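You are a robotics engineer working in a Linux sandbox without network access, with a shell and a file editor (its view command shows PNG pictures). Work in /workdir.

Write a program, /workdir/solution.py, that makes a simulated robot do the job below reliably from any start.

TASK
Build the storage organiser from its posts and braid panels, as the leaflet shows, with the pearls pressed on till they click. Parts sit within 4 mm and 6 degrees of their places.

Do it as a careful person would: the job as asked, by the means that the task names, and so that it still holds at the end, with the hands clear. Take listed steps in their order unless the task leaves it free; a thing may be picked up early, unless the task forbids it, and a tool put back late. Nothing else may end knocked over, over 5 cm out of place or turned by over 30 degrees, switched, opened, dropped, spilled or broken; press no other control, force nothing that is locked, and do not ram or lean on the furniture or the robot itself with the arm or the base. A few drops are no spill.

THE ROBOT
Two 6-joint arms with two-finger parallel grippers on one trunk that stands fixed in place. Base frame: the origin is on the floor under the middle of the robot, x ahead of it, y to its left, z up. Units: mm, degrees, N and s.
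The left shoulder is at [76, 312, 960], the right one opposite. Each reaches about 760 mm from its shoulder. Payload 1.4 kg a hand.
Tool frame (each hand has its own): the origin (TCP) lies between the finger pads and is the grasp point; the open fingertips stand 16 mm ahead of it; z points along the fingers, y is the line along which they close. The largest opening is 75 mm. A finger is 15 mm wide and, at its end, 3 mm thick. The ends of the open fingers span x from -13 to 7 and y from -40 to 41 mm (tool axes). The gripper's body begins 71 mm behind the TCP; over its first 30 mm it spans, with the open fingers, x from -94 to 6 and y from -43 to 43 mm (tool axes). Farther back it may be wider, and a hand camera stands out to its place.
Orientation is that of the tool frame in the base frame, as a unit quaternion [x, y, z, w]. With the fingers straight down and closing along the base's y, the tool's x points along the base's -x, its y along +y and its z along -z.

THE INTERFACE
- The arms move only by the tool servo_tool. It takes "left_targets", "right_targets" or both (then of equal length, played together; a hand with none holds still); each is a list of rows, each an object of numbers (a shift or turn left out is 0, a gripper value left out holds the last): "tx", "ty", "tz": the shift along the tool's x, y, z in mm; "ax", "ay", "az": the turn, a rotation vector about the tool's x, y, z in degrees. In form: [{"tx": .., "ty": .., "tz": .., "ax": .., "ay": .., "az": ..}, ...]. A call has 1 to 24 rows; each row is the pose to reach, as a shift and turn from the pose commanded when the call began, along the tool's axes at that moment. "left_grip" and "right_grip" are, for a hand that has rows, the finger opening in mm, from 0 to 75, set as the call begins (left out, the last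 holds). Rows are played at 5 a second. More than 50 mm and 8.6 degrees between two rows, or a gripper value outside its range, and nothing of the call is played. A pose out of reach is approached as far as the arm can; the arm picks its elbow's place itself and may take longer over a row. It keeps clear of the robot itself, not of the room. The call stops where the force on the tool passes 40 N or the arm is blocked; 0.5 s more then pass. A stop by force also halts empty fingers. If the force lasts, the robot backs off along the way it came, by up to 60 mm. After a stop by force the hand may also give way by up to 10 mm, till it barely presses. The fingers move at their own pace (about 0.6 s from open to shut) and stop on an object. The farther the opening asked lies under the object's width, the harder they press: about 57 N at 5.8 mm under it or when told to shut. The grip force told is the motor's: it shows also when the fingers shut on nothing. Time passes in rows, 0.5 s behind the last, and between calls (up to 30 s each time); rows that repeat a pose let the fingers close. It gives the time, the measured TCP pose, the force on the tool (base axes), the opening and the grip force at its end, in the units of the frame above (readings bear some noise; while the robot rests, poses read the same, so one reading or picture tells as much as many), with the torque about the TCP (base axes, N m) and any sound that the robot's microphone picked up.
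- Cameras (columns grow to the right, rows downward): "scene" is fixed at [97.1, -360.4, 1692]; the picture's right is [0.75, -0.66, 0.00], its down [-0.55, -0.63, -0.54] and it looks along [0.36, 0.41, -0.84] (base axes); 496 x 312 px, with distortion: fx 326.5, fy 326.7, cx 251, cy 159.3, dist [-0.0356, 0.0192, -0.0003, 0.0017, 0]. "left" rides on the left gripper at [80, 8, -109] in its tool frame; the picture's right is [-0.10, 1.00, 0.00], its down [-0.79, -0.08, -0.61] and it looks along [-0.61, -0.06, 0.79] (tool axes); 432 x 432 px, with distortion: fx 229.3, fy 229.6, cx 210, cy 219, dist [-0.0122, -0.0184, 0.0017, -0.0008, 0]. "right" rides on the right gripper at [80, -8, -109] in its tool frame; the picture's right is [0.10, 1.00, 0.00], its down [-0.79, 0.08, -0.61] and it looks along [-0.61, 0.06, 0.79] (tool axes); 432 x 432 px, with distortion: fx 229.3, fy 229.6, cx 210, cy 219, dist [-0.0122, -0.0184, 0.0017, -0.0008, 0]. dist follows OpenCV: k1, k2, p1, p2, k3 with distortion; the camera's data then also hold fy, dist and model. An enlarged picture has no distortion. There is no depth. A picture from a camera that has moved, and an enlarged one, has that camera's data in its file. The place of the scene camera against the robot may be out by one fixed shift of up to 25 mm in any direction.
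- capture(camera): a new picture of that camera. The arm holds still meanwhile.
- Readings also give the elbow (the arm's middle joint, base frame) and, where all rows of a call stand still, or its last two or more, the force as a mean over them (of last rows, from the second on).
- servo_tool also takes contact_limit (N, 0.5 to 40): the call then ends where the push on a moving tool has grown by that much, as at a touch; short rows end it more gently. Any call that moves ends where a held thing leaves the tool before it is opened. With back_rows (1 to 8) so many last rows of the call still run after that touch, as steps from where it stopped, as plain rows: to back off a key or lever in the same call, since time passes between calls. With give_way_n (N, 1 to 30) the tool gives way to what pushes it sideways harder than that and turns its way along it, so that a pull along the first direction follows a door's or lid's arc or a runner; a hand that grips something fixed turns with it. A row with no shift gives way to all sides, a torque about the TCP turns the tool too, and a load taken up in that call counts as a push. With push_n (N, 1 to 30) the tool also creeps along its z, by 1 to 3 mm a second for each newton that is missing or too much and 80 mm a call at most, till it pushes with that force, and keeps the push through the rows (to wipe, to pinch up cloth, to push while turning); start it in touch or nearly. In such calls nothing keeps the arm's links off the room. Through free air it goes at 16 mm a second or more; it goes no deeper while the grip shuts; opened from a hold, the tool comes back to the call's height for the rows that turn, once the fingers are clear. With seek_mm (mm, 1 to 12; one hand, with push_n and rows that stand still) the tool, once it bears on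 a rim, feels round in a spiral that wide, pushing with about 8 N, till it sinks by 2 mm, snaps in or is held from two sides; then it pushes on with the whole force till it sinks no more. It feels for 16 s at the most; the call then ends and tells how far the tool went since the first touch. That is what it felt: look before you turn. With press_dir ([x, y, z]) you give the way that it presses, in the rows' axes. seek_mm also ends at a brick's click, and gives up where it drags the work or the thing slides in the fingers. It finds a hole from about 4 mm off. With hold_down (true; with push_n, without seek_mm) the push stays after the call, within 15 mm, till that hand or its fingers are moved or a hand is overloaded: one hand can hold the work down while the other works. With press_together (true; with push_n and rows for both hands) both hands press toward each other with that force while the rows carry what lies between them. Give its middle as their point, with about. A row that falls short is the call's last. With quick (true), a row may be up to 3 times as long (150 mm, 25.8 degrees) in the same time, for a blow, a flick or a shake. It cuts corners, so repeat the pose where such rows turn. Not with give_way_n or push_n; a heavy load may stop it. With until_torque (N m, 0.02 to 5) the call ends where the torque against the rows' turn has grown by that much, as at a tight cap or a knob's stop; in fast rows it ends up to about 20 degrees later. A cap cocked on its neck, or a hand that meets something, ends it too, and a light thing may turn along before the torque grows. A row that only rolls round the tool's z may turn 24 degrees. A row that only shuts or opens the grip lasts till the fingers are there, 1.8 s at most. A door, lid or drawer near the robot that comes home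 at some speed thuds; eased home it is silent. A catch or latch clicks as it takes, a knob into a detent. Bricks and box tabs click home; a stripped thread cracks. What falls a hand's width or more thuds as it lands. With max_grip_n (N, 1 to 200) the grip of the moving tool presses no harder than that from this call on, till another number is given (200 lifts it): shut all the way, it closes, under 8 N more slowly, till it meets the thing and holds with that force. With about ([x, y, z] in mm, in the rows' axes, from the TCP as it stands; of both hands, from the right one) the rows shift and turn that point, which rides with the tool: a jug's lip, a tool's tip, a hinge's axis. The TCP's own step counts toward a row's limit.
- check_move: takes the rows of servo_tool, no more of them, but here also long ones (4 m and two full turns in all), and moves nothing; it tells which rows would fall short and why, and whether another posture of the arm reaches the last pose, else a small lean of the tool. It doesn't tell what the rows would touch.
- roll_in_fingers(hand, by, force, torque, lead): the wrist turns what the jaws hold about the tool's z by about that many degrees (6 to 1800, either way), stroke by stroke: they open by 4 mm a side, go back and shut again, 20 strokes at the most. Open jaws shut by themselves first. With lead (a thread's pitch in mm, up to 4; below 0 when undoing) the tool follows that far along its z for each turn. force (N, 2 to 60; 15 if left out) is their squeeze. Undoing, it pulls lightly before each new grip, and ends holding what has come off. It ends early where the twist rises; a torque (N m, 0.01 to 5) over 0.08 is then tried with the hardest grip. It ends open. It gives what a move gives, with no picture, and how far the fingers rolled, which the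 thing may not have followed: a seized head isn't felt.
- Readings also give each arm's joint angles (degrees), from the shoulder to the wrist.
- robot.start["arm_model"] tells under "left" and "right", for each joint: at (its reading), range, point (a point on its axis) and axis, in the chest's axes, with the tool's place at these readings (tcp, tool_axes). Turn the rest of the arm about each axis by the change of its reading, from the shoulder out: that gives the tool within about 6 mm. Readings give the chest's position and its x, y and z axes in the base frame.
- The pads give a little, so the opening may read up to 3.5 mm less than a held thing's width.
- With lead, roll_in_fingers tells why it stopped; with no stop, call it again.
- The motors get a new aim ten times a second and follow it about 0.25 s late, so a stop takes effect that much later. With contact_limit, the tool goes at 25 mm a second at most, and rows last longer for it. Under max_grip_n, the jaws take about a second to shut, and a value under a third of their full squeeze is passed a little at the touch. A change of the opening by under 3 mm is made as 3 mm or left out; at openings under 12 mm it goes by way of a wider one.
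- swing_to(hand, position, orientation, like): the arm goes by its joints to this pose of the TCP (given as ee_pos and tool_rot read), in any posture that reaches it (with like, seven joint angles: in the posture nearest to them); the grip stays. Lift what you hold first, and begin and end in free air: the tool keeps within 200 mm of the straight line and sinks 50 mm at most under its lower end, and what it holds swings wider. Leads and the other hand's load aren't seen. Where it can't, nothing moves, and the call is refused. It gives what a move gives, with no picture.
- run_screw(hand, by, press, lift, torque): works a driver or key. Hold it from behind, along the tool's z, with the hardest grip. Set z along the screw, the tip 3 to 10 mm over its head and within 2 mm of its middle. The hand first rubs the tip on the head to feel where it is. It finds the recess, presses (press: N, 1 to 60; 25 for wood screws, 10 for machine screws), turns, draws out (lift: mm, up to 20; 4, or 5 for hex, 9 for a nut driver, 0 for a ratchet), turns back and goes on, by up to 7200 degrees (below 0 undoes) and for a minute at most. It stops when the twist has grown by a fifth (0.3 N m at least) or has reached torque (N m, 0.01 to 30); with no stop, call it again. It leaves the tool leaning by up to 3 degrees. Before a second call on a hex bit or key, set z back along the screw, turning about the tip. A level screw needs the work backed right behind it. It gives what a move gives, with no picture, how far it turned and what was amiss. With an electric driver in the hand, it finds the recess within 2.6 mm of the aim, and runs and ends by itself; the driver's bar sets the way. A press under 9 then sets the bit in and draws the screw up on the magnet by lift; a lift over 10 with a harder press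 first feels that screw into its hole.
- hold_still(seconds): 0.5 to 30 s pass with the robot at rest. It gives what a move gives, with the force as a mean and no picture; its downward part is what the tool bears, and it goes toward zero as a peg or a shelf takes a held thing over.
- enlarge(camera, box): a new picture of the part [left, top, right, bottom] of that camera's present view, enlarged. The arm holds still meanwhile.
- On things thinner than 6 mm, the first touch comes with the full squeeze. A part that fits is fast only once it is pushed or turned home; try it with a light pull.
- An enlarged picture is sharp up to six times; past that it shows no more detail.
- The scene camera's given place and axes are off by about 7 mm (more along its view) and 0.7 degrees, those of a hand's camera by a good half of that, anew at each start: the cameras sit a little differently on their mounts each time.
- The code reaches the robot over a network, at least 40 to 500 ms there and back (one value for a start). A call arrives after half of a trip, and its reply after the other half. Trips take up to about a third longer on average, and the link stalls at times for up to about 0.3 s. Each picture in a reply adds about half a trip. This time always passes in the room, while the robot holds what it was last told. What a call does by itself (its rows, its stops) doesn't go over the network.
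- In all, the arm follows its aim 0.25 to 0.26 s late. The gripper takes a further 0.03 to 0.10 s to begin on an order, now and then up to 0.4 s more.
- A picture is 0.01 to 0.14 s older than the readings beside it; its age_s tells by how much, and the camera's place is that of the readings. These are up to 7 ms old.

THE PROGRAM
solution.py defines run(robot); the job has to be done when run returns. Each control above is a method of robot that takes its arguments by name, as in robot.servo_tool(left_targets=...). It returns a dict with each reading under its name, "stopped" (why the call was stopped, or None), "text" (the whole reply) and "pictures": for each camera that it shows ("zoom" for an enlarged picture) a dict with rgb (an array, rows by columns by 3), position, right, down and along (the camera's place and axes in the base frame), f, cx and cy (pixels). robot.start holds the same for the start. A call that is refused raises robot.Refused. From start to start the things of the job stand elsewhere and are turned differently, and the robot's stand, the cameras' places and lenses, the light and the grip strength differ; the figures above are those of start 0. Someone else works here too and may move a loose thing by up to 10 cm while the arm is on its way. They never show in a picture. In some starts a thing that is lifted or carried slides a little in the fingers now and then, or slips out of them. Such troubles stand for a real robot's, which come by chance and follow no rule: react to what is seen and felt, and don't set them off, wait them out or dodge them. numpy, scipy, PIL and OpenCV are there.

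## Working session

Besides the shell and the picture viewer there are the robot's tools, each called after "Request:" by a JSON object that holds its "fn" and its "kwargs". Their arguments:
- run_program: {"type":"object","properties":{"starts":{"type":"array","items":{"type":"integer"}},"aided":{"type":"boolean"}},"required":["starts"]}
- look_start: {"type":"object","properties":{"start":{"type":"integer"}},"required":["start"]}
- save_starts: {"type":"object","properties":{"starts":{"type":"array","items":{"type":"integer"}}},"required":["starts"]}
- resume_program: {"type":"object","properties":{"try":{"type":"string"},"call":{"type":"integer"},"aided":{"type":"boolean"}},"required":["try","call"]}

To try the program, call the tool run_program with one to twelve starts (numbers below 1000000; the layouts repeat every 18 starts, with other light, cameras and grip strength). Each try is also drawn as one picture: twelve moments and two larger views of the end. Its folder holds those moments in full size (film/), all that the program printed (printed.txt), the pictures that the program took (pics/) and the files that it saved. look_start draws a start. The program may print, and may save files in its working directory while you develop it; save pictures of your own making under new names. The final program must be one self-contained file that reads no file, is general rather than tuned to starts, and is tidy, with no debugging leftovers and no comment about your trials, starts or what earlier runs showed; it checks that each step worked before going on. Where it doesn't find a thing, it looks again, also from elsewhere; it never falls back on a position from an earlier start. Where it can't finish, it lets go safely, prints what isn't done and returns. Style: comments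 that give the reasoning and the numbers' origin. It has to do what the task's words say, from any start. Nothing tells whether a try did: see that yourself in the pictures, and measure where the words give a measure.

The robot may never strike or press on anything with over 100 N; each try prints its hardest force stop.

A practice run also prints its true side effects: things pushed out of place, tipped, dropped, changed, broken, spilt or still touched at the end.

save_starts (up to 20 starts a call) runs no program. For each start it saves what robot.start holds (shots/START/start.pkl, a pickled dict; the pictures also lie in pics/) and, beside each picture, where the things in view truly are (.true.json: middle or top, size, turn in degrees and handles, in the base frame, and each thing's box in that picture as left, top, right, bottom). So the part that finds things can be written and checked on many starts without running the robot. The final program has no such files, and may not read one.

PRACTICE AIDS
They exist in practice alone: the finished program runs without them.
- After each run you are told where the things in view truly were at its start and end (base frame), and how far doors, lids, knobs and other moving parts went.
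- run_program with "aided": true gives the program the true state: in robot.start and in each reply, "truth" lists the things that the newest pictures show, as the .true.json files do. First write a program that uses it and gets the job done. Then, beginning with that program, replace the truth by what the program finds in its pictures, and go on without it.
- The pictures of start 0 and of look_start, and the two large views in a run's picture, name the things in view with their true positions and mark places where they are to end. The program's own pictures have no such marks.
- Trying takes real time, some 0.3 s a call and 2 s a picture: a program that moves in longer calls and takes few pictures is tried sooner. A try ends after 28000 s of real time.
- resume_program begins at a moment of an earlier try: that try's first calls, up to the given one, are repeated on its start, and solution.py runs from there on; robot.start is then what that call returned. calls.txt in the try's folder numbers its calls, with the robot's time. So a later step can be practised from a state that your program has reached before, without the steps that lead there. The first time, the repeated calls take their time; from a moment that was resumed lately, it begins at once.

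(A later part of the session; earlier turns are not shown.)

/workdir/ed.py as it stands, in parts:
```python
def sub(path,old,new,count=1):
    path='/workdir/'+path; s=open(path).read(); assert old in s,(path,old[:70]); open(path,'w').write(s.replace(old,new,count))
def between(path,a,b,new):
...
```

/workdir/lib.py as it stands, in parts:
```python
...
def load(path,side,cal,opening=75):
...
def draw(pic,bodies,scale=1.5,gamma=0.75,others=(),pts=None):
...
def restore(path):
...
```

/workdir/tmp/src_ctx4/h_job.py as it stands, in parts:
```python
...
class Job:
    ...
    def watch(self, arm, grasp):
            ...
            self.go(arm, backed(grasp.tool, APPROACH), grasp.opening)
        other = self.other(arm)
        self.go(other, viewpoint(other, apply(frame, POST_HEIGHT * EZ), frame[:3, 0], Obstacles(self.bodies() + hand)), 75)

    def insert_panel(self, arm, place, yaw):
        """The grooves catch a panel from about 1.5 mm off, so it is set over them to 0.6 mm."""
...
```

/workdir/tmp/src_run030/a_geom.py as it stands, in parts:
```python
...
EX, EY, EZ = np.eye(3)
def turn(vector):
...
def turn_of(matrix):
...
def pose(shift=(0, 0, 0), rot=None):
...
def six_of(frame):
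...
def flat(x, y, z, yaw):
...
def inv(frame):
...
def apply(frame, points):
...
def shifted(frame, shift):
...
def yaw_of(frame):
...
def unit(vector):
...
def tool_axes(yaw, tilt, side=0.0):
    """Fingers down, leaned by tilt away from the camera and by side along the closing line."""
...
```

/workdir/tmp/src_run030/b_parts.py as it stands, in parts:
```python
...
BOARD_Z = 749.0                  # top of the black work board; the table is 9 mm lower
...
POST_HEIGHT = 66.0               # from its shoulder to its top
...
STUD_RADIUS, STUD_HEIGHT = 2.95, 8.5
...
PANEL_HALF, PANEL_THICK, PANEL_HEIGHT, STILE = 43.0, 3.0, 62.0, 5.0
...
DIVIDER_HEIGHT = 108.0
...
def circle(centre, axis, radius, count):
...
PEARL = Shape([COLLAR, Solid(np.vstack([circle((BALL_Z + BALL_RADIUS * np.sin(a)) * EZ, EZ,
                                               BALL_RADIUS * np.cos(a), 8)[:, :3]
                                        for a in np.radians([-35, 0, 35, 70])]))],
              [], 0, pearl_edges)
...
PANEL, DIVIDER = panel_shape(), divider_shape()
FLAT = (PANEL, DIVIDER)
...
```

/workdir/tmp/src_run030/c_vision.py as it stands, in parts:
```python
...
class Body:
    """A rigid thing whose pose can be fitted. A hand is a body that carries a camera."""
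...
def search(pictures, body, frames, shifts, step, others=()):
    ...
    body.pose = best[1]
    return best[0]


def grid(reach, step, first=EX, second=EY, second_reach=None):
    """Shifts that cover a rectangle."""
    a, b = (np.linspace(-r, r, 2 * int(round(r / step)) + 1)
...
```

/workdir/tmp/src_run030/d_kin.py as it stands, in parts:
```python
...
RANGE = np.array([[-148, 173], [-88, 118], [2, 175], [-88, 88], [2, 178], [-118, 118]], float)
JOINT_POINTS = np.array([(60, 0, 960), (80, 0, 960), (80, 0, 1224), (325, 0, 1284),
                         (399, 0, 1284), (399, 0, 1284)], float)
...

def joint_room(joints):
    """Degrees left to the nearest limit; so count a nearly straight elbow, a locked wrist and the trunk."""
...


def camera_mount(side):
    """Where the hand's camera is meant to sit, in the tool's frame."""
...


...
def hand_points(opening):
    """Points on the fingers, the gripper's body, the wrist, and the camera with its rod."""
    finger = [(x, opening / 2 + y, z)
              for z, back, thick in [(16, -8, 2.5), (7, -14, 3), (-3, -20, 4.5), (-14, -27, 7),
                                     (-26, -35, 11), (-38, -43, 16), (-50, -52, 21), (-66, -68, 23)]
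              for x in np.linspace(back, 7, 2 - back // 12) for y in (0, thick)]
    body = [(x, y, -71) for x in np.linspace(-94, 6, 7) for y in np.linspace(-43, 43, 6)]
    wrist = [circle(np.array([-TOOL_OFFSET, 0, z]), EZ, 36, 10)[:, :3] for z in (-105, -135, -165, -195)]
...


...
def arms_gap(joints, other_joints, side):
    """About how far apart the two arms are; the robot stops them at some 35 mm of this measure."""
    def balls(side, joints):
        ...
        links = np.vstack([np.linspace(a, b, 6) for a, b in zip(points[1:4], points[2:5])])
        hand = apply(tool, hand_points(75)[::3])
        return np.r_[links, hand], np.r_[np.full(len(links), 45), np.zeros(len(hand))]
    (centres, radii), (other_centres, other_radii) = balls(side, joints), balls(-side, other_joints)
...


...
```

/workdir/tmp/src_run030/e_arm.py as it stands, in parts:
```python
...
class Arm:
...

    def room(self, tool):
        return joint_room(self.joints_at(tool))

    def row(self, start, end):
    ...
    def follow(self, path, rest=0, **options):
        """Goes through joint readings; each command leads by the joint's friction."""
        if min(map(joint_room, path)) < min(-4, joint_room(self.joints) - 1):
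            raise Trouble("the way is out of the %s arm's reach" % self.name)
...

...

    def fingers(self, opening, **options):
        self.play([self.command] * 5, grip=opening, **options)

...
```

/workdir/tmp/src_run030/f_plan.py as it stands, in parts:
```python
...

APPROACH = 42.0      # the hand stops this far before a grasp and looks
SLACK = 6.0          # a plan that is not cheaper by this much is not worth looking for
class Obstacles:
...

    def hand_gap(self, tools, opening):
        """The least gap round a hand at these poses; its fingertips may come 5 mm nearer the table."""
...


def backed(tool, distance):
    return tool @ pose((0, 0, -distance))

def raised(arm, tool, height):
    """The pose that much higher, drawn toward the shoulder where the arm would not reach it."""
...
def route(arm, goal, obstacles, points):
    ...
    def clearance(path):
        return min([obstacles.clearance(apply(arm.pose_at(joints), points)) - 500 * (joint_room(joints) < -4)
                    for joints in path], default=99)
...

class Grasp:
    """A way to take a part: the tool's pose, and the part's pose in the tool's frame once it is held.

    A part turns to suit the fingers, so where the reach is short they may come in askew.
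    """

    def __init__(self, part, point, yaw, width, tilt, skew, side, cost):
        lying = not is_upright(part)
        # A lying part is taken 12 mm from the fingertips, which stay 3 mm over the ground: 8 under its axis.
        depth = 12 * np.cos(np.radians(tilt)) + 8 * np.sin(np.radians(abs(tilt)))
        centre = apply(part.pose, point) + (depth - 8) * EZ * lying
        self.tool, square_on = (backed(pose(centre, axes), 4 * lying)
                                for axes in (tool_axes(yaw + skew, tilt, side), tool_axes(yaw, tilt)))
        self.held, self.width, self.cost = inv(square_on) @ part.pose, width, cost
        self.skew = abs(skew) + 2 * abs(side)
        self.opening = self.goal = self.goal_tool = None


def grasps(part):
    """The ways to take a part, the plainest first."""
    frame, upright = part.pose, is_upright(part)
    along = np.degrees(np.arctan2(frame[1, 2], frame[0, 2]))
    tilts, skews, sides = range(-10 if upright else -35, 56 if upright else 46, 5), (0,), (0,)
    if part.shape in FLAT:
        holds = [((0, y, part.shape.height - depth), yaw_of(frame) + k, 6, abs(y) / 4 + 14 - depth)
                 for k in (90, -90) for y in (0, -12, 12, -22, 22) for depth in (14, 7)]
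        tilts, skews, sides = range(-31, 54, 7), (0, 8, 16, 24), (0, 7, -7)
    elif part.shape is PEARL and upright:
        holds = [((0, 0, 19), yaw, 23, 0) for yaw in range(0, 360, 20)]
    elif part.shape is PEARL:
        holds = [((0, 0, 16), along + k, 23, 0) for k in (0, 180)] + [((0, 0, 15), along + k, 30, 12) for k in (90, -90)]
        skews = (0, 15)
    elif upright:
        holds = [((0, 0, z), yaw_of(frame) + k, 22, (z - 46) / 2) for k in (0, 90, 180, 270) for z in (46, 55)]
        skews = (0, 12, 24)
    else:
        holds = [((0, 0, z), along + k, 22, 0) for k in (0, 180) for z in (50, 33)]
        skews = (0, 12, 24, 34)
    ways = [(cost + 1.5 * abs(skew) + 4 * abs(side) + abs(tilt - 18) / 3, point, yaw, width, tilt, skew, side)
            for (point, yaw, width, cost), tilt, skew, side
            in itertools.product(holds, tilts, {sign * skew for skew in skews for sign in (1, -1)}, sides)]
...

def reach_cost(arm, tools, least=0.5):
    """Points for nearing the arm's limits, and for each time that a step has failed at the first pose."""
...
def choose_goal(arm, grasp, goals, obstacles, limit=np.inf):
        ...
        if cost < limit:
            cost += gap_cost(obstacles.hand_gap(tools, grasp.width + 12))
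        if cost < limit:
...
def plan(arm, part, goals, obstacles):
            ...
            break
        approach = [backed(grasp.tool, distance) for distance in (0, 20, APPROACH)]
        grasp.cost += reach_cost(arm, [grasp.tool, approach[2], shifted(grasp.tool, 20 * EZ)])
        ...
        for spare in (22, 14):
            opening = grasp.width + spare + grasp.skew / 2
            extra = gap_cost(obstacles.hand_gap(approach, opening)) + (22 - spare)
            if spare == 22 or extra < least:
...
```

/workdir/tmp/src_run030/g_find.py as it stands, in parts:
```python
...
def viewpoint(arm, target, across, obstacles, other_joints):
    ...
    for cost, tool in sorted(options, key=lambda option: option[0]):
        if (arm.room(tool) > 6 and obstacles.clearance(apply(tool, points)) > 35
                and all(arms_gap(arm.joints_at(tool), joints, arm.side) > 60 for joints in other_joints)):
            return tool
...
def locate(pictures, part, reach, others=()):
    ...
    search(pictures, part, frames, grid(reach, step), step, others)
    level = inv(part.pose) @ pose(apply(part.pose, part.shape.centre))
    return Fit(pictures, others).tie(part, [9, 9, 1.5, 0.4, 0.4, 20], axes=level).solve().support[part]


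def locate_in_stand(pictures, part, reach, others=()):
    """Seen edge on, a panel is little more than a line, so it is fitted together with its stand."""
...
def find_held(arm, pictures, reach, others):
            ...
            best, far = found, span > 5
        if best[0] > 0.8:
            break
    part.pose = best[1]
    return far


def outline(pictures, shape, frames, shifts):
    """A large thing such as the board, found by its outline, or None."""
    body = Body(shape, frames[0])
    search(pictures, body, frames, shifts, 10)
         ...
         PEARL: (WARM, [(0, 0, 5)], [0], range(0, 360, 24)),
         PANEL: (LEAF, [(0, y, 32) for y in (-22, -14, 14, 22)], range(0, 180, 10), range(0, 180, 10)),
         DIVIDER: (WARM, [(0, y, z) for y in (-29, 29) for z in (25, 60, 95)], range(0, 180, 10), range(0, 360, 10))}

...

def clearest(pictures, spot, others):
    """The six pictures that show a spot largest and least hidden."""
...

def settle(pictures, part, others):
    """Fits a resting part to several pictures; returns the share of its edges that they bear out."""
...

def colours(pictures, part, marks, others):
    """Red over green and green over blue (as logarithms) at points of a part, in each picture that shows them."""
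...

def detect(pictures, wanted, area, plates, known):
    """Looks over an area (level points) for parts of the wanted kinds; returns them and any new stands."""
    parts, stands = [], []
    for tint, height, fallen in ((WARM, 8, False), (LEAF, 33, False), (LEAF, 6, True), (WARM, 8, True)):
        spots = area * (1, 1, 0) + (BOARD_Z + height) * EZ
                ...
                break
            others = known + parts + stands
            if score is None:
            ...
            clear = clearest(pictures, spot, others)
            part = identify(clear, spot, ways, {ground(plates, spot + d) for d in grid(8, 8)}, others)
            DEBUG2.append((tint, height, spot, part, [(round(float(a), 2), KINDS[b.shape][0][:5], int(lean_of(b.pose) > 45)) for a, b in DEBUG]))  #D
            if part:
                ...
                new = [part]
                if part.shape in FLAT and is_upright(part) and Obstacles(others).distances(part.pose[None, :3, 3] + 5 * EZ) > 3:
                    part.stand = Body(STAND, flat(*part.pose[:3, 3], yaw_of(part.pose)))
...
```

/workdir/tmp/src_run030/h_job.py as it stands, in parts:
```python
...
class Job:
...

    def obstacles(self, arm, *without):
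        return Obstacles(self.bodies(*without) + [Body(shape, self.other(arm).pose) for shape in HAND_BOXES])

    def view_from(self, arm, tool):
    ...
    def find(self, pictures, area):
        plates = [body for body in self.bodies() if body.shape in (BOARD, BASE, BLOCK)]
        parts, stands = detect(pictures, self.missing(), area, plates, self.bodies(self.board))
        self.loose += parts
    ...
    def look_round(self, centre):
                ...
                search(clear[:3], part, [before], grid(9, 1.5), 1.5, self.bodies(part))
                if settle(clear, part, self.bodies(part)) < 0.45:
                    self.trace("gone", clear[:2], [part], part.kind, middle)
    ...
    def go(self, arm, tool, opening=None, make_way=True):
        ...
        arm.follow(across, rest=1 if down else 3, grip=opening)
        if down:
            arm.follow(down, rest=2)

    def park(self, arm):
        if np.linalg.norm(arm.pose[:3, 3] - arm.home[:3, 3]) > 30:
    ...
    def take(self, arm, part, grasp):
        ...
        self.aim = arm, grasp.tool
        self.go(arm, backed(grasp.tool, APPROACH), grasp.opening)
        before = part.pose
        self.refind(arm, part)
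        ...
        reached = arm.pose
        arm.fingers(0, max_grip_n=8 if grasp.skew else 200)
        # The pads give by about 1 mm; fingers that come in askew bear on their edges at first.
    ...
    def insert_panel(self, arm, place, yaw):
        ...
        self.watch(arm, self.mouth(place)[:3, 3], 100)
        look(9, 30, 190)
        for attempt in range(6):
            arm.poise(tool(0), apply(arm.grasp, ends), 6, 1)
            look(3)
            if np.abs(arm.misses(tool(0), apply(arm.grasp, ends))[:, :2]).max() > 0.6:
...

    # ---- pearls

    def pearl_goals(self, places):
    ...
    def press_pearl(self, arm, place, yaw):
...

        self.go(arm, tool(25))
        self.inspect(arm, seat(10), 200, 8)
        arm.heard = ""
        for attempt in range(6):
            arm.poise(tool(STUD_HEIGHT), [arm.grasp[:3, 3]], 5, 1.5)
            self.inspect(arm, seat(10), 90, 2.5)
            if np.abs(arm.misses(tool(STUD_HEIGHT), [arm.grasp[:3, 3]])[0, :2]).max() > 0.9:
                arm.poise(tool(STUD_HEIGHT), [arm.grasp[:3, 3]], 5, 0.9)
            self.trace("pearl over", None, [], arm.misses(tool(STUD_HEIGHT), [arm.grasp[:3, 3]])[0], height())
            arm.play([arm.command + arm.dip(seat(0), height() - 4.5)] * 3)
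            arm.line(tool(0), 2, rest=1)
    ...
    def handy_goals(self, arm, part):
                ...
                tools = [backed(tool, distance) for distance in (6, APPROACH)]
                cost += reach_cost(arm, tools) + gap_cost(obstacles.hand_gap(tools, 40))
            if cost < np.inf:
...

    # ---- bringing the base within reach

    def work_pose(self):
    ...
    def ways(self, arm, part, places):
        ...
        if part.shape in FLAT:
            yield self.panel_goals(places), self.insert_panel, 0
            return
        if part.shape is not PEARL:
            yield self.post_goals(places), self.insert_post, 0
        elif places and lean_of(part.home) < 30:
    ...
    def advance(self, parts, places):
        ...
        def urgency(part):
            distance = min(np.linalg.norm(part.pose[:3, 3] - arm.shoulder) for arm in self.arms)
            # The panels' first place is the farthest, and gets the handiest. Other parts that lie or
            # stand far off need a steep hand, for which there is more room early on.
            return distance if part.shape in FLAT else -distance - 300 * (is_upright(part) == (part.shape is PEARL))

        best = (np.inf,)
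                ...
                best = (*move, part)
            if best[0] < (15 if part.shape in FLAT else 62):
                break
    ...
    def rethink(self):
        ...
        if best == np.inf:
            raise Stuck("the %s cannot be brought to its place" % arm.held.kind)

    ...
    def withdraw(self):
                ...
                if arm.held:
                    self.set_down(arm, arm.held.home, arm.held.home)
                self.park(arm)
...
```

```bash
cd /workdir; cat >> lib.py <<'E'
def pics(run):
    calls=[int(l.split()[0]) for l in open('runs/%s/calls.txt'%run) if l.split()[-1] in('enlarge','capture')]
    fs=sorted(_g.glob('runs/%s/pics/*.png'%run),key=lambda f:int(f.split('/')[-1].split('_')[0]))
    return dict(zip(calls,fs[len(fs)-len(calls):]))
E
cat > tmp/rf.py <<'E'
# replay pearl/post refinds with a depth multi-start
from lib import *
import sys,re
for s in sys.argv[1:]:
    run='030_start'+s; F=pics(run); state=None; todo=None
    for l in open('runs/%s/log.txt'%run):
        w=l.split()
        if w[0]=='==': state=int(w[2])
        if ' PLAN ' in l: todo=(state,l) if 'pearl' in l else None
        if len(w)>1 and w[1]=='refind' and todo:
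            j=restore('%s/state%d.pkl'%(run,todo[0])); at=np.array(re.search(r'\[(.*?)\]',todo[1]).group(1).split(),float)
            p=min(j.loose,key=lambda p:np.linalg.norm(apply(p.pose,p.shape.centre)-at)); side=1 if 'left' in todo[1] else -1
            todo=None
            if not is_upright(p): continue
            pic=load(F[int(w[0])],side,j.calibration,45); others=j.bodies(p); start=p.pose
            search([pic],p,[start],grid(12,1.2),1.2,others); found=p.pose; sight=unit(apply(found,p.shape.centre)-pic.camera[:3,3]); out=[]
            for d in (-10,-5,0,5,10):
                p.pose=shifted(found,d*sight); level=inv(p.pose)@pose(apply(p.pose,p.shape.centre))
                sh,n=Fit([pic],others).tie(p,[9,9,1.5,.4,.4,20],axes=level).solve().support[p]; out.append('%.2f z%.1f'%(sh,p.pose[2,3]-749))
            print(s,w[0],'z0 %.1f'%(start[2,3]-749),out)
E
timeout 500 python3 tmp/rf.py 20 29 34 35 31 23
```

```text
20 491 z0 0.0 ['0.67 z7.0', '0.94 z2.9', '0.95 z0.9', '0.74 z-5.1', '0.45 z-8.0']
20 554 z0 0.0 ['0.65 z5.6', '0.63 z3.3', '0.78 z-3.2', '0.72 z-4.7', '0.52 z-7.7']
20 597 z0 0.0 ['0.91 z5.9', '0.94 z3.0', '0.96 z1.1', '0.97 z-1.4', '0.46 z-8.0']
20 652 z0 0.0 ['0.99 z1.0', '0.97 z0.8', '0.74 z-2.1', '0.78 z-4.3', '0.79 z-4.5']
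20 673 z0 1.1 ['0.97 z1.2', '0.96 z1.1', '0.97 z1.0', '0.84 z-1.7', '0.45 z-4.5']
29 492 z0 -7.4 ['0.77 z-3.1', '0.65 z-5.7', '0.51 z-9.8', '0.43 z-13.0', '0.21 z-14.5']
29 513 z0 -3.8 ['0.57 z1.3', '0.76 z-2.8', '0.57 z-7.9', '0.52 z-11.0', '0.52 z-12.2']
29 554 z0 1.3 ['0.45 z3.3', '0.33 z0.7', '0.33 z-0.6', '0.57 z-3.6', '0.45 z-5.6']
29 571 z0 1.0 ['0.43 z3.8', '0.44 z1.4', '0.49 z0.1', '0.60 z-2.3', '0.59 z-7.0']
29 616 z0 0.0 ['0.00 z7.7', '0.99 z3.5', '0.99 z1.6', '0.61 z-4.3', '0.45 z-7.1']
29 658 z0 0.0 ['0.00 z7.5', '0.93 z3.6', '0.96 z1.6', '0.56 z-5.3', '0.64 z-8.5']
29 699 z0 0.0 ['0.00 z7.7', '0.97 z3.0', '0.99 z1.0', '0.71 z-4.4', '0.55 z-7.0']
34 510 z0 -5.2 ['0.70 z0.5', '0.85 z-3.3', '0.82 z-6.5', '0.77 z-9.7', '0.70 z-13.2']
34 579 z0 0.4 ['0.65 z6.3', '0.95 z2.4', '0.97 z1.4', '0.84 z-4.9', '0.36 z-7.6']
34 620 z0 0.0 ['0.00 z7.4', '0.92 z2.6', '0.68 z-2.4', '0.56 z-5.3', '0.52 z-7.3']
34 664 z0 0.0 ['0.84 z5.8', '0.92 z2.8', '0.96 z1.0', '0.61 z-3.6', '0.52 z-7.8']
34 708 z0 0.0 ['0.93 z3.0', '0.97 z1.6', '0.96 z0.8', '0.52 z-5.2', '0.68 z-7.0']
35 506 z0 0.0 ['0.98 z3.0', '0.97 z1.6', '1.00 z0.9', '0.49 z-3.7', '0.46 z-7.2']
35 572 z0 0.0 ['0.70 z6.5', '0.92 z3.3', '0.94 z1.4', '0.62 z-5.6', '0.28 z-7.6']
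35 625 z0 0.0 ['0.73 z6.8', '0.92 z3.2', '0.95 z0.8', '0.60 z-4.3', '0.57 z-7.9']
35 674 z0 0.0 ['0.78 z6.5', '0.94 z3.0', '0.96 z1.0', '0.55 z-2.4', '0.73 z-7.6']
31 118 z0 -8.1 ['0.97 z-8.0', '1.00 z-8.0', '0.99 z-8.1', '1.00 z-8.1', '0.99 z-8.1']
31 545 z0 0.0 ['0.08 z7.2', '0.97 z3.2', '0.74 z-2.7', '0.61 z-4.9', '0.47 z-7.9']
31 588 z0 0.0 ['0.00 z7.8', '0.97 z3.3', '0.90 z0.6', '0.66 z-4.9', '0.70 z-7.3']
31 631 z0 0.0 ['0.72 z5.8', '0.92 z2.9', '0.96 z1.2', '0.68 z-5.3', '0.75 z-8.0']
31 687 z0 0.0 ['0.98 z2.6', '0.98 z1.9', '0.98 z1.4', '0.99 z0.6', '0.00 z-6.3']
23 497 z0 0.0 ['0.97 z3.7', '0.99 z2.5', '0.53 z-1.0', '0.59 z-4.8', '0.52 z-7.6']
23 542 z0 0.0 ['0.73 z6.8', '0.97 z2.5', '0.78 z-1.3', '0.63 z-4.6', '0.23 z-7.7']
23 583 z0 0.0 ['0.00 z7.8', '0.97 z2.5', '0.99 z0.9', '0.42 z-4.6', '0.03 z-7.7']
23 607 z0 -9.9 ['0.92 z-8.7', '0.88 z-8.8', '0.92 z-8.8', '0.93 z-8.9', '0.74 z-11.4']
23 621 z0 0.2 ['0.94 z5.9', '0.98 z3.7', '0.77 z-0.9', '0.64 z-4.2', '0.31 z-7.4']
```

```bash
cd /workdir; cat > tmp/e1.py <<'E'
from ed import *
# ---- kinematics
sub(D,'''JOINT_POINTS = np.array(''','''WRIST_STOP = 79.5      # whatever its reading, the wrist's first joint truly bends no farther than about 80 degrees
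JOINT_POINTS = np.array(''')
between(D,'def joint_room(','def camera_mount','''def motor_points(side, tool):
    """The motor of the wrist's second joint stands out by 92 mm, square to the hand and away from the shoulder."""
    wrist = apply(tool, (-TOOL_OFFSET, 0, -TOOL_LENGTH))
    axis = unit(np.cross(tool[:3, 2], np.cross(EZ, wrist - (60, 300 * side, 0))))
    rim = circle(wrist, axis, 33, 8)[:, :3]
    return np.vstack([rim + out * axis for out in (45, 68, 92)])


''')
sub(D,'''    finger = [(x, opening / 2 + y, z)
              for z, back, thick in [(16, -8, 2.5), (7, -14, 3), (-3, -20, 4.5), (-14, -27, 7),
                                     (-26, -35, 11), (-38, -43, 16), (-50, -52, 21), (-66, -68, 23)]
              for x in np.linspace(back, 7, 2 - back // 12) for y in (0, thick)]
''','''    # A finger's back runs at 45 degrees from its tip to the body; it is thinnest there.
    finger = [(x, opening / 2 + y, z)
              for z, thick in [(16, 2.5), (7, 3), (-3, 4.5), (-14, 7), (-26, 11), (-38, 16), (-50, 21), (-66, 23)]
              for x in np.linspace(z - 24, 7, 4 - z // 12) for y in (0, thick if x > z - 16 else 3)]
''')
sub(D,'''"""About how far apart the two arms are; the robot stops them at some 35 mm of this measure."""''','''"""About how far apart the two arms are, fingers aside; the robot stops them at some 35 mm of this measure."""''')
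sub(D,'''        hand = apply(tool, hand_points(75)[::3])
''','''        hand = np.r_[apply(tool, hand_points(75)[hand_points(75)[:, 2] < -70]), motor_points(side, tool)]
''')
# ---- arm
sub(E,'''    def room(self, tool):
        return joint_room(self.joints_at(tool))
''','''    def joint_room(self, joints):
        """Degrees left to the nearest limit; so count a nearly straight elbow, a locked wrist and the trunk."""
        room = np.minimum(joints - RANGE[:, 0], RANGE[:, 1] - joints)
        room[3] = min(room[3], WRIST_STOP - abs(joints[3] + self.calibration.errors[self.side].values[3]))
        room = min(room.min(), 3 * room.min(), (joints[2] - 26) / 2, room[4] - 8)
        return min(room, trunk_gap(joints) / 2) if room > -4 else room

    def room(self, tool):
        return self.joint_room(self.joints_at(tool))

    def outline(self, tool, points):
        """Points that ride with the tool, and the wrist's motor, in the room."""
        return np.r_[apply(tool, points), motor_points(self.side, tool)]
''')
sub(E,"min(map(joint_room, path)) < min(-4, joint_room(self.joints) - 1)","min(map(self.joint_room, path)) < min(-4, self.joint_room(self.joints) - 1)")
# ---- planning
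between(F,'    def hand_gap(','def backed','''    def hand_gap(self, arm, tools, opening):
        """The least gap round a hand at these poses; its fingertips may come 5 mm nearer the table."""
        points = hand_points(opening)
        return min(self.clearance(arm.outline(tool, points + 5 * tool[2, :3] * (points[:, 2:] > 0))) for tool in tools)


''')
sub(F,'''def raised(arm''','''def before(tool):
    """Where a hand stops to look on its way to a grasp."""
    return backed(tool, APPROACH / max(0.6, -tool[2, 2]))


def raised(arm''')
sub(F,"APPROACH = 42.0      # the hand stops this far before a grasp and looks","APPROACH = 42.0      # the hand stops this high over a grasp and looks")
sub(F,'''obstacles.clearance(apply(arm.pose_at(joints), points)) - 500 * (joint_room(joints) < -4)''','''obstacles.clearance(arm.outline(arm.pose_at(joints), points)) - 500 * (arm.joint_room(joints) < -4)''')
between(F,'class Grasp:','def reach_cost','''class Grasp:
    """A way to take a part: the tool's pose, and the part's pose in the tool's frame once it is held.

    hold is a pose at the point to take: the hand comes from its z and closes along its y. Where the
    ground is near, sink tells how far the fingertips pass that point. A part turns to suit the
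    fingers, so where the reach is short they may come in askew.
    """

    def __init__(self, frame, hold, width, sink, tilt, skew, side, cost):
        if sink:
            hold = hold @ pose((12 * np.cos(np.radians(tilt)) + 8 * np.sin(np.radians(abs(tilt))) - sink) * EZ)
        self.tool, square_on = (backed(hold @ pose(rot=axes), 4 * bool(sink))
                                for axes in (tool_axes(skew, tilt, side), tool_axes(0, tilt)))
        self.held, self.width, self.cost = inv(square_on) @ frame, width, cost
        self.skew = abs(skew) + 2 * abs(side)
        self.opening = self.goal = self.goal_tool = None


def face_holds(frame, shape, quarters):
    """Holds of a flat part by its faces, from the edges that lie so many quarter turns from its top."""
    for quarter, yaw, y, depth in itertools.product(quarters, (90, -90), (0, -12, 12, -22, 22), (14, 7)):
        edge = frame @ pose(shape.centre, turn((90 * quarter, 0, 0)))
        # A panel is the same upside down.
        yield (edge @ pose(-shape.centre) if shape is PANEL and quarter == 2 else frame,
               edge @ flat(0, y, shape.half[2 - quarter % 2] - depth, yaw), 6, 0, abs(y) / 4 + 14 - depth)


def edge_holds(frame, shape):
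    """Holds from a face: a panel by its top and foot, the divider by the bar over its slot."""
    z, width, aside = (PANEL_HEIGHT / 2, PANEL_HEIGHT, 22) if shape is PANEL else (DIVIDER_HEIGHT - 5, 10, 8)
    for face, yaw, y, sink in itertools.product((90, -90), (90, -90), (0, -aside, aside), (9, PANEL_THICK)):
        yield frame, frame @ pose((0, y, z), turn((0, face, 0))) @ flat(0, 0, 0, yaw), width, sink, 19 - sink


def grasps(part):
    """The ways to take a part, the plainest first."""
    frame, upright = part.pose, is_upright(part)
    along = np.degrees(np.arctan2(frame[1, 2], frame[0, 2]))

    def from_above(z, yaw, width, cost):
        # Under a lying part's axis, 8 mm leave the fingertips 3 mm over the ground.
        return frame, flat(*apply(frame, z * EZ), yaw), width, 0 if upright else 8, cost

    tilts, skews, sides = range(-10 if upright else -35, 56 if upright else 46, 5), (0,), (0,)
    if part.shape in FLAT:
        holds = list(face_holds(frame, part.shape, (0,) if part.stand else range(4)))
        holds += [] if part.stand else edge_holds(frame, part.shape)
        tilts, skews, sides = range(-31, 54, 7), (0, 8, 16, 24), (0, 7, -7)
    elif part.shape is PEARL and upright:
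        holds = [from_above(21, yaw, 23, 0) for yaw in range(0, 360, 20)]
    elif part.shape is PEARL:
        holds = [from_above(16, along + k, 23, 0) for k in (0, 180)] + [from_above(15, along + k, 30, 12) for k in (90, -90)]
        skews = (0, 15)
    elif upright:
        holds = [from_above(z, yaw_of(frame) + k, 22, (z - 46) / 2) for k in (0, 90, 180, 270) for z in (46, 55)]
        skews = (0, 12, 24)
    else:
        holds = [from_above(z, along + k, 22, 0) for k in (0, 180) for z in (50, 33)]
        skews = (0, 12, 24, 34)
    ways = [(*hold, tilt, skew, side, cost + 1.5 * abs(skew) + 4 * abs(side) + abs(tilt - 18) / 3)
            for (*hold, cost), tilt in itertools.product(holds, tilts) if (hold[1][2, :3] @ tool_axes(0, tilt))[2] < -0.35
            for skew, side in itertools.product({sign * skew for skew in skews for sign in (1, -1)}, sides)]
    for way in sorted(ways, key=lambda way: way[-1]):
        grasp = Grasp(*way)
        # Between two edges there is little room to come in askew, and the divider's slot none for a finger's back.
        if not (part.shape in FLAT and way[3] and (grasp.skew > 8 or part.shape is DIVIDER and way[4] < -10)):
            yield grasp


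''')
sub(F,"obstacles.hand_gap(tools, grasp.width + 12)","obstacles.hand_gap(arm, tools, grasp.width + 12)")
sub(F,"approach = [backed(grasp.tool, distance) for distance in (0, 20, APPROACH)]","approach = [grasp.tool, backed(grasp.tool, 20), before(grasp.tool)]")
sub(F,'''            opening = grasp.width + spare + grasp.skew / 2
            extra = gap_cost(obstacles.hand_gap(approach, opening))''','''            opening = min(75, grasp.width + spare + grasp.skew / 2)
            extra = gap_cost(obstacles.hand_gap(arm, approach, opening))''')
open('/workdir/'+F,'a').write('''@functools.lru_cache(2)
def offers(arm):
    """Poses before the trunk at which a hand, pointing toward the other, may offer a part; the roomiest first."""
    tools = [pose((x, y, z), tool_axes(-arm.side * azimuth, tilt) @ turn((0, 0, roll)))
             for x, y, z, azimuth, tilt, roll in itertools.product(
                 (360, 430), (-50, 0, 50), (970, 1030), range(20, 141, 20), range(15, 91, 15), range(0, 360, 20))]
    rooms = np.array([arm.room(tool) for tool in tools])
    return [tools[k] for k in np.argsort(-rooms) if rooms[k] > 8]


def meeting(giver, grasp, taker, taking, obstacles):
    """A pose of the giver at which the taker can get its grasp (given in the part's frame), or None."""
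    relative = grasp.held @ taking.tool
    own, other = hand_points(min(75, grasp.width + 14)), hand_points(taking.opening)
    # The hands' points lie about 12 mm apart, so at 16 mm the fingers are surely clear.
    for leaving, coming in ((0, 0), (0, 20), (0, 45), (20, 0), (45, 0)):
        if cdist(own - leaving * EZ, apply(backed(relative, coming), other)).min() < 16:
            return None
    for tool in offers(giver):
        tools = [tool @ backed(relative, distance) for distance in (0, 80)]
        if (tools[0][1, 2] * giver.side > 0.2 and all(taker.room(t) > 8 for t in tools) and giver.room(backed(tool, 80)) > 3
                and arms_gap(giver.joints_at(tool), taker.joints_at(tools[0]), giver.side) > 48
                and min(obstacles.hand_gap(taker, tools, 75), obstacles.hand_gap(giver, [tool], 75)) > 25):
            return tool
    return None


''')
# ---- finding
sub(G,"obstacles.clearance(apply(tool, points)) > 35","obstacles.clearance(arm.outline(tool, points)) > 35")
sub(G,"arm.side) > 60 for joints","arm.side) > 70 for joints")
between(G,'''    level = inv(part.pose) @ pose(apply(part.pose, part.shape.centre))
    return Fit(''','def locate_in_stand','''    found, middle, best = part.pose, apply(part.pose, part.shape.centre), (-1,)
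    # A picture tells little of the distance, so the fit is begun at several.
    for nearer in (0, 3, 6, -4, 11, -11):
        part.pose = shifted(found, nearer * unit(pictures[0].camera[:3, 3] - middle))
        fit = Fit(pictures, others).tie(part, [9, 9, 2, 0.4, 0.4, 20], found, axes=inv(found) @ pose(middle)).solve()
        best = max(best, (fit.support[part][0] - abs(nearer) / 150, fit.support[part], part.pose), key=lambda entry: entry[0])
        if best[0] > 0.9:
            break
    part.pose = best[2]
    return best[1]


''')
sub(G,'''        if best[0] > 0.8:
            break
    part.pose = best[1]
''','''        if best[0] > 0.8:
            break
    # Seen edge on, one face is easily taken for the other.
    for angle in (-3, 3) if part.shape in FLAT and best[0] < 0.7 else ():
        found = fitted(best[1] @ inv(arm.grasp) @ pose(rot=turn(angle * arm.grasp[:3, 1])) @ arm.grasp)
        if found[0] > best[0] + 0.05:
            best, far = found, True
    part.pose = best[1]
''')
# ---- job
sub(J,"obstacles.hand_gap(tools, 40)","obstacles.hand_gap(arm, tools, 40)")
sub(J,'''        return Obstacles(self.bodies(*without) + [Body(shape, self.other(arm).pose) for shape in HAND_BOXES])
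''','''        other = self.other(arm)
        load = [Body(other.held.shape, other.pose @ other.grasp)] if other.held else []
        return Obstacles(self.bodies() + [Body(shape, other.pose) for shape in HAND_BOXES] + load)
''')
sub(J,"def obstacles(self, arm, *without):","def obstacles(self, arm):")
sub(J,'''        if down:
            arm.follow(down, rest=2)
''','''        if down:
            arm.follow(down, rest=2)
        arm.confirm(tool)
''')
sub(E,'''    def fingers(self''','''    def confirm(self, tool):
        """The wrist is so soft that it gives way to an obstacle long before the robot stops."""
        if np.linalg.norm(self.pose[:3, 3] - tool[:3, 3]) > 13:
            raise Trouble("something holds the %s hand back" % self.name)

    def fingers(self''')
between(J,'''        self.go(arm, backed(grasp.tool, APPROACH), grasp.opening)
        before = part.pose''','''        arm.fingers(0, max_grip_n=8''','''        self.go(arm, before(grasp.tool), grasp.opening)
        planned = part.pose
        self.refind(arm, part)
        swivel = 0 if part.shape is PEARL and is_upright(part) else turn_of(part.pose[:3, :3] @ planned[:3, :3].T)[2]
        tool = flat(*apply(part.pose, middle), swivel) @ pose(offset, grasp.tool[:3, :3])
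        arm.line(tool, 10, rest=2)
        arm.confirm(tool)
        reached = arm.pose
''')
sub(J,'''            self.go(arm, backed(grasp.tool, APPROACH), grasp.opening)
            self.inspect''','''            self.go(arm, before(grasp.tool), grasp.opening)
            self.inspect''')
sub(J,'''        look(9, 30, 190)
''','''        look(9, 30, 190)
        if min(arm.room(tool(height)) for height in (8, -POST_HEIGHT)) < -1.5:
            raise Trouble("as it sits in the fingers, the %s does not reach its place" % place.kind)
''')
sub(J,'''    # ---- pearls
''','''    def passing_goals(self, giver, shape, places):
        """A flat part that is not held by its top, or is out of its place's reach, is passed to the other hand."""
        taker, obstacles, takings = self.other(giver), Obstacles(self.bodies()), []
        for (*hold, cost), tilt in itertools.product(face_holds(np.eye(4), shape, (0, 2)), range(-31, 54, 14)):
            taking = Grasp(*hold, tilt, 0, 0, cost)
            taking.opening = 36
            taking.cost += choose_goal(taker, taking, self.panel_goals(places), obstacles)
            if taking.cost < np.inf:
                takings.append(taking)
        takings.sort(key=lambda taking: taking.cost)

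        def goals(grasp):
            found = ((meeting(giver, grasp, taker, taking, obstacles), taking) for taking in takings)
            for tool, taking in itertools.islice((pair for pair in found if pair[0] is not None), 1 + len(giver.failed_at)):
                yield (tool, taking), [tool], taking.cost
        return goals

    def hand_over(self, giver, tool, taking):
        taker, part = self.other(giver), giver.held
        self.go(giver, tool)
        tool = giver.pose @ giver.grasp @ taking.tool
        self.go(taker, backed(tool, 80), taking.opening, make_way=False)
        taker.line(backed(tool, 45), 12, rest=2)  #D
        part.pose = giver.pose @ giver.grasp  #D
        self.trace("offer", [a.look(tool[:3, 3], 200) for a in (giver, taker)], [part], six_of(inv(backed(tool, 45)) @ taker.pose))
        taker.line(tool, 12, rest=2)
        reached = taker.pose
        self.trace("meet", [a.look(tool[:3, 3], 200) for a in (giver, taker)], [part], six_of(inv(tool) @ taker.pose))
        taker.fingers(0, max_grip_n=200)
        self.trace("passed", None, [], giver.width, taker.width, six_of(inv(reached) @ taker.pose))
        if abs(taker.width - 5) > 3.5:
            taker.fingers(taking.opening)
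            taker.line(backed(tool, 80), 15)
            raise Trouble("the %s hand did not get the %s" % (taker.name, part.kind))
        taker.held, taker.grasp = self.release(giver, 14), pose((inv(reached) @ tool)[:3, 3] * (1, 0, 1)) @ taking.held
        self.carrying = taker, taking, self.insert_panel
        giver.line(backed(giver.pose, 80), 15)

    # ---- pearls
''')
sub(J,'''            yield self.panel_goals(places), self.insert_panel, 0
            return
''','''            yield self.panel_goals(places), self.insert_panel, 0
            yield self.passing_goals(arm, part.shape, places), self.hand_over, 90
            return
''')
sub(J,'''                    return best
        return best
''','''                    return best
            if part.shape in FLAT and best[0] < 110:
                break
        return best
''')
sub(J,'''        self.go(arm, tool(25))
        self.inspect(arm, seat(10), 200, 8)
        arm.heard = ""
        for attempt in range(6):
            arm.poise(tool(STUD_HEIGHT), [arm.grasp[:3, 3]], 5, 1.5)
            self.inspect(arm, seat(10), 90, 2.5)
''','''        self.go(arm, tool(25))
        self.inspect(arm, seat(10), 200, 8)
        arm.heard = ""
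        for attempt in range(6):
            if attempt == 1:
                self.watch(arm, seat(10), 30)
                self.inspect(arm, seat(15), 160, 8, watched=True)
            arm.poise(tool(STUD_HEIGHT), [arm.grasp[:3, 3]], 5, 1.5)
            self.inspect(arm, seat(10), 90, 2.5, watched=attempt > 0)
''')
E
python3 tmp/e1.py && grep -n "before" src/h_job.py src/g_find.py src/c_vision.py | cut -c1-140; cat tmp/dry.py | head -40
```

```text
src/h_job.py:180:            middle, before = apply(part.pose, part.shape.centre), part.pose
src/h_job.py:183:                search(clear[:3], part, [before], grid(9, 1.5), 1.5, self.bodies(part))
src/h_job.py:225:        before, others = [body.pose for body in bodies], self.bodies(*bodies)
src/h_job.py:229:            self.trace("refind", [picture], bodies, share, count, six_of(inv(before[0]) @ part.pose))
src/h_job.py:232:            for body, frame in zip(bodies, before):
src/h_job.py:240:        self.go(arm, before(grasp.tool), grasp.opening)
src/h_job.py:306:        before, others = on_board(self.base.pose), self.built()
src/h_job.py:310:                self.move_base(before @ flat(0, 0, 0, yaw))
src/h_job.py:316:            self.trace("find base", pictures[:3], self.landmarks(), share, count, six_of(inv(before) @ self.base.pose))
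src/h_job.py:319:        self.move_base(before)
src/h_job.py:329:        hands, part, before = [picture.hand for picture in pictures], arm.held, self.base.pose
src/h_job.py:335:        self.move_base(shifted(before, shift))
src/h_job.py:336:        fit = self.base_fit(pictures, others, on_board(before) if slack == 1 else before,
src/h_job.py:348:        self.trace("inspect", pictures, fit.shown, "%.2f %d" % (share, count), "%.2f %d" % fit.support.get(part, (0, 0)), s
src/h_job.py:350:            self.move_base(before)
src/h_job.py:736:            self.go(arm, before(grasp.tool), grasp.opening)
src/h_job.py:874:            part, before = place.part, place.part.pose
src/h_job.py:877:            if fit.support[part][0] < 0.35 or np.linalg.norm(part.pose[:3, 3] - before[:3, 3]) > 4:
src/c_vision.py:11:        self.home = frame        # where a part rested before it was taken
from lib import *
import sys,time
cv2.setNumThreads(1)
def tr(self,what,pic,b,*a):
    if what=='PLAN': print('  ',*a,'%.0fs'%(time.time()-T[0])); T[0]=time.time()
Job.trace=tr; T=[0]
def go(self,arm,tool,opening=None,make_way=True):
    if arm.room(tool)<0: print('    go out of reach',arm.name,round(arm.room(tool),1))
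    arm.joints=arm.joints_at(tool)
def take(self,arm,part,g): self.loose.remove(part); arm.held,arm.grasp=part,g.held
def insert_post(self,arm,place,yaw,*a):
    part,arm.held=arm.held,None; part.pose=self.base.pose@place.frame@flat(0,0,0,yaw); place.part=part; arm.joints=arm.joints_at(part.pose@inv(arm.grasp))
def insert_panel(self,*a): insert_post(self,*a)
def press_pearl(self,*a): insert_post(self,*a)
def set_down(self,arm,goal,rest): part,arm.held=arm.held,None; part.pose=rest; self.loose.append(part)
def slide_base(self,post): print('   slide',self.slide_to[:2,3].round()); self.move_base(self.slide_to); self.slide_to=None
for f in (go,take,insert_post,insert_panel,press_pearl,set_down,slide_base): setattr(Job,f.__name__,f)
for s in sys.argv[1:]:
    job=restore(s if '/' in s else '021_start%s/job2.pkl'%s); t0=T[0]=time.time()
    job.aim=None
    for b in job.bodies(): b.stand=None
    job.arms=[job.left,job.right]; job.setbacks=0
    for a in job.arms: a.failed_at=[]
    job.board.pose=flat(*job.board.pose[:2,3],749,0)
    for a in (job.left,job.right): a.shoulder=JOINT_POINTS[0]+300*a.side*EY
    for p in job.loose: p.moves=0
    job.slide_to=job.work_pose(); print(s,job.base.pose[:2,3].round(),job.missing()); job.missing=lambda:[]
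    try:
        while job.open_places(): job.step()
    except (Stuck,Trouble,IndexError) as e: print('STUCK',e)
    print('  time',round(time.time()-t0))
```

```bash
cd /workdir; sed -i 's/before(grasp\.tool)/short_of(grasp.tool)/; s/^def before(tool)/def short_of(tool)/' src/f_plan.py src/h_job.py; cat > tmp/e2.py <<'E'
from ed import *
sub(G,'''def clearest(''','''def tumbled(pictures, shape, spot, known):
    """Poses at which a flat part, leaning any way, would cover a spot, touch something and agree best with the tints."""
    tint, marks = LOOKS[shape][:2]
    cells = np.stack(np.meshgrid(*[np.arange(-108, 109, 4)] * 3, indexing="ij"), -1)
    near = np.linalg.norm(cells, axis=-1) < np.linalg.norm(np.ptp(marks, axis=0)) + 16
    table = np.zeros(near.shape)
    table[near] = np.sqrt(votes(pictures, spot + cells[near])[:, tint])
    low, high = np.min(marks, 0) - 4, np.max(marks, 0) + 4
    anchors = np.array(list(itertools.product(*(np.linspace(a, b, min(13, int((b - a) / 4) + 1)) for a, b in zip(low, high)))))
    offsets, found = (np.array(marks) - anchors[:, None]) / 4, []
    for angles in itertools.product(range(0, 180, 10), range(-75, 91, 15), range(0, 180 if shape is PANEL else 360, 15)):
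        rot = Rotation.from_euler("ZXY", angles, degrees=True).as_matrix()
        match = table[tuple(np.rint(offsets @ rot.T).astype(int).T + 27)].mean(0)
        found.append((match.max(), pose(spot - rot @ anchors[match.argmax()], rot)))
    found.sort(key=lambda entry: -entry[0])
    skin = shape.skin()[::3]
    resting = (frame for match, frame in found[:600]
               if match ** 2 > (0.27, 0.08)[tint] and -8 < known.clearance(apply(frame, skin)) < 7)
    return list(itertools.islice(resting, 50))


def clearest(''')
between(G,'def settle(','def colours','''def settle(pictures, part, others, fallen=False):
    """Fits a resting part to several pictures; returns the share of its edges that they bear out."""
    own = [copy.copy(picture) for picture in pictures]
    for picture in own:
        picture.hand = copy.copy(picture.hand)
    level = inv(part.pose) @ pose(apply(part.pose, part.shape.centre))
    # A panel's rows of rope look alike, so its height is not left to the fit.
    sigma = [9, 9, 9, 15, 15, 20] if fallen else [9, 9, 0.1 if part.shape is PANEL else 2, 0.5, 0.5, 20]
    fit = Fit(own, others).tie_hands(1, 0.2).tie(part, sigma, axes=level)
    share, count = fit.solve((5, 4, 3, 2, 1.5, 1) if fallen else (4, 2.5, 1.5, 1)).support[part]
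    return count / (count / max(share, 0.01) + 15 * len(pictures))


def identify(pictures, spot, shapes, plates, others, fallen):
    """The part that best explains a tinted spot, or None."""
    found, known = [], Obstacles(others)
    for shape in shapes:
        if fallen:
            ways = [[frame] for frame in tumbled(pictures, shape, spot, Obstacles(others + plates))]
        else:
            ways = [candidates(pictures, shape, lean, spot, level) for lean in (0, 90)[:1 + (shape not in FLAT)]
                    for level in {ground(plates, spot + aside) for aside in grid(8, 8)}]
        shifts = np.vstack([grid(6, 3) + z * EZ for z in (-4, 0, 4)]) if fallen else grid(9, 2.25)
        for frames in ways:
            frames = [frame for frame in frames if known.distances(apply(frame, LOOKS[shape][1])).min() > -4 * fallen]
            if frames:
                body = Body(shape, frames[0])
                found.append((search(pictures[:4], body, frames, shifts, 3 + fallen, others), body))
    found.sort(key=lambda entry: -entry[0])
    found = [(settle(pictures, body, others, fallen), body) for score, body in found[:3 + 3 * fallen]
             if score > max(0.2, 0.75 * found[0][0])]
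    share, body = max(found, key=lambda entry: entry[0], default=(0, None))
    DEBUG[:] = found  #D
    if share > 0.5 and known.distances(apply(body.pose, LOOKS[body.shape][1])).min() > (-2 if fallen else 2):
        return body
    return None


''')
sub(G,'''def detect(pictures, wanted, area, plates, known):
    """Looks over an area (level points) for parts of the wanted kinds; returns them and any new stands."""''','''def detect(pictures, wanted, area, plates, known, untouched):
    """Looks over an area (level points) for parts of the wanted kinds; returns them and any new stands.

    While the kit is untouched, a flat part that is upright is in a stand.
    """''')
between(G,'    for tint, height, fallen in','            others = known','''    for tint, heights, fallen in ((WARM, [8], False), (LEAF, [33], False),
                                  (LEAF, [5, 19, 33, 47, 61, 85], True), (WARM, [6, 24, 48, 85], True)):
        spots = np.vstack([area * (1, 1, 0) + (BOARD_Z + height) * EZ for height in heights])
        score = None
        while True:
            shapes = [shape for shape, kinds in KINDS.items()
                      if sum(map(wanted.count, kinds)) > sum(part.shape is shape for part in parts)
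                      and (LOOKS[shape][0] == tint and (shape in FLAT or not fallen) or tint == WARM and not fallen)]
            if not shapes:
                break
''')
sub(G,"identify(clear, spot, ways, {ground(plates, spot + d) for d in grid(8, 8)}, others)","identify(clear, spot, shapes, plates, others, fallen)")
sub(G,"DEBUG2.append((tint, height,","DEBUG2.append((tint, fallen,")
sub(G,"if part.shape in FLAT and is_upright(part) and Obstacles(others).distances(part.pose[None, :3, 3] + 5 * EZ) > 3:","if part.shape in FLAT and untouched and not fallen:")
sub(G,'''         PANEL: (LEAF, [(0, y, 32) for y in (-22, -14, 14, 22)], range(0, 180, 10), range(0, 180, 10)),
         DIVIDER: (WARM, [(0, y, z) for y in (-29, 29) for z in (25, 60, 95)], range(0, 180, 10), range(0, 360, 10))}''','''         PANEL: (LEAF, [(0, y, 32) for y in (-22, -14, 14, 22)], range(0, 180, 10)),
         DIVIDER: (WARM, [(0, y, z) for y in (-29, 29) for z in (25, 60, 95)], range(0, 180, 10))}''')
sub(J,"plates, self.bodies(self.board))","plates, self.bodies(self.board), not self.built())")
sub(J,"if settle(clear, part, self.bodies(part)) < 0.45:","if settle(clear, part, self.bodies(part), is_fallen(part)) < 0.45:")
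sub(F,'''class Grasp:''','''def is_fallen(part):
    return part.shape in FLAT and not part.stand


class Grasp:''')
sub(J,'''            # The panels' first place is the farthest, and gets the handiest. Other parts that lie or
            # stand far off need a steep hand, for which there is more room early on.
            return distance if part.shape in FLAT else -distance - 300 * (is_upright(part) == (part.shape is PEARL))
''','''            # A fallen panel may be in the way. The panels' first place is the farthest, and gets the handiest.
            # Other parts that lie or stand far off need a steep hand, for which there is more room early on.
            if part.shape in FLAT:
                return distance - 1000 * is_fallen(part)
            return -distance - 300 * (is_upright(part) == (part.shape is PEARL))
''')
sub(J,"if best[0] < (15 if part.shape in FLAT else 62):","if best[0] < (np.inf if is_fallen(part) else 15 if part.shape in FLAT else 62):")
sub(J,'''    # ---- bringing the base within reach
''','''    def abandon(self, arm):
        """Lowers the held part onto a free spot, however it hangs, and lets go; it will have to be sought anew."""
        spot = min(self.free_spots(arm, arm.held), key=lambda entry: entry[1], default=[arm.held.home[:3, 3]])[0]
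        outward = spot - arm.shoulder
        tool = pose(spot, tool_axes(np.degrees(np.arctan2(outward[1], outward[0])), 18))
        lowest = apply(tool, np.r_[hand_points(arm.width), apply(arm.grasp, arm.held.shape.skin())])[:, 2].min()
        rest = shifted(tool, (BOARD_Z + 1 - lowest) * EZ) @ arm.grasp
        self.set_down(arm, rest, rest)
        self.loose.pop()
        self.doubt = spot

    # ---- bringing the base within reach
''')
sub(J,'''            raise Stuck("the %s cannot be brought to its place" % arm.held.kind)''','''            self.abandon(arm)
            raise Trouble("the part has to be taken anew")''')
sub(J,"self.set_down(arm, arm.held.home, arm.held.home)","self.abandon(arm)")
E
python3 tmp/e2.py; cat > tmp/f1.py <<'E'
# replay a saved look-round: f1.py RUN/findN.pkl ... ; then plan for what is found
from lib import *
import sys,time
cv2.setNumThreads(1)
for a in sys.argv[1:]:
    if a.startswith('-'): continue
    job,pictures,area=restore(a); t=time.time(); n=len(job.loose); DEBUG2.clear()
    print(a,job.missing(),end=' '); job.find(pictures,area); new=job.loose[n:]
    print('%.0fs'%(time.time()-t),len(DEBUG2),'spots')
    for d in DEBUG2:
        if d[4] and '-v' in sys.argv: print('    ',d[0],d[1],d[2].round(),[x[0] for x in d[4]])
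    for p in new:
        c=apply(p.pose,p.shape.centre); print('  ',p.kind,c.round(1),'x',p.pose[:3,0],'y',p.pose[:3,1],'low %.1f'%Obstacles(job.bodies(p)).clearance(apply(p.pose,p.shape.skin())),'share %.2f'%max(x[0] for d in DEBUG2 if d[3] is p for x in d[4]))
        if '-p' in sys.argv:
            t=time.time(); m=job.move_for(p,job.open_places())
            print('    plan %.0fs'%(time.time()-t),m[0], *([m[1].name,m[3].__name__,'w',m[2].width,'z',m[2].tool[:3,2],'skew',m[2].skew] if len(m)>1 else []))
            if len(m)>1 and m[3].__name__=='hand_over':
                tool,tk=m[2].goal; rel=tool@m[2].held@tk.tool; print('     offer',tool[:3,3],tool[:3,2],m[1].joints_at(tool),'taker',rel[:3,2],job.other(m[1]).joints_at(rel),tk.cost,tk.tool[:3,3])
    if '-d' in sys.argv:
        cv2.imwrite('tmp/f_%s.jpg'%a.replace('/','_')[9:-4],np.hstack([draw(p,new,0.9,others=job.bodies()) for p in pictures[1::2]]))
E
ls runs/030_start{21,30}/find*; timeout 550 python3 tmp/f1.py -v -p 030_start21/find460.pkl 030_start30/find530.pkl
```

```text
runs/030_start21/find460.pkl
runs/030_start30/find530.pkl
runs/030_start30/find739.pkl
runs/030_start30/find751.pkl
runs/030_start30/find763.pkl
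runs/030_start30/find776.pkl
runs/030_start30/find788.pkl
runs/030_start30/find801.pkl
runs/030_start30/find813.pkl
runs/030_start30/find826.pkl
runs/030_start30/find838.pkl
030_start21/find460.pkl ['green panel'] 8s 51 spots
     0 False [551. -91. 757.] [0.33]
     0 False [ 551. -107.  757.] [0.3]
     0 False [551. -75. 757.] [0.15]
     0 False [ 551. -143.  757.] [0.33]
     0 False [383. -79. 757.] [0.25]
     0 False [467. -79. 757.] [0.28]
     0 False [387. -59. 757.] [0.29]
     0 False [463. -95. 757.] [0.28]
     1 False [435. -75. 782.] [0.24]
     1 False [403. -71. 782.] [0.29]
     1 True [411. -63. 754.] [0.68, 0.67, 0.67, 0.66, 0.67, 0.67]
   green panel [427.2 -66.1 762.1] x [ 0.01  0.29 -0.96] y [-1.    0.08  0.01] low 0.1 share 0.68
    plan 28s 245.6068238861529 right hand_over w 62.0 z [ 0.42  0.18 -0.89] skew 8
     offer [ 430.    0. 1030.] [ 0.74  0.62 -0.26] [ 33.34   1.16 125.61 -21.58  83.87  39.82] taker [ 0.32 -0.69 -0.65] [23.69 23.54 69.5  43.79 59.87 20.23] 104.0300967456833 [  0. -22.  48.]
030_start30/find530.pkl ['green panel'] 1s 21 spots
     0 False [ 636. -287.  757.] [0.27]
     0 False [ 640. -307.  757.] [0.0]
     0 False [ 652. -319.  757.] [0.26]
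     0 False [ 488. -211.  757.] [0.65]
   green panel [ 485.3 -175.6  780. ] x [ 1.   -0.01  0.01] y [0.01 1.   0.  ] low -0.0 share 0.65
    plan 0s 3.255630398213043 right insert_panel w 6 z [ 0.01  0.31 -0.95] skew 0
```

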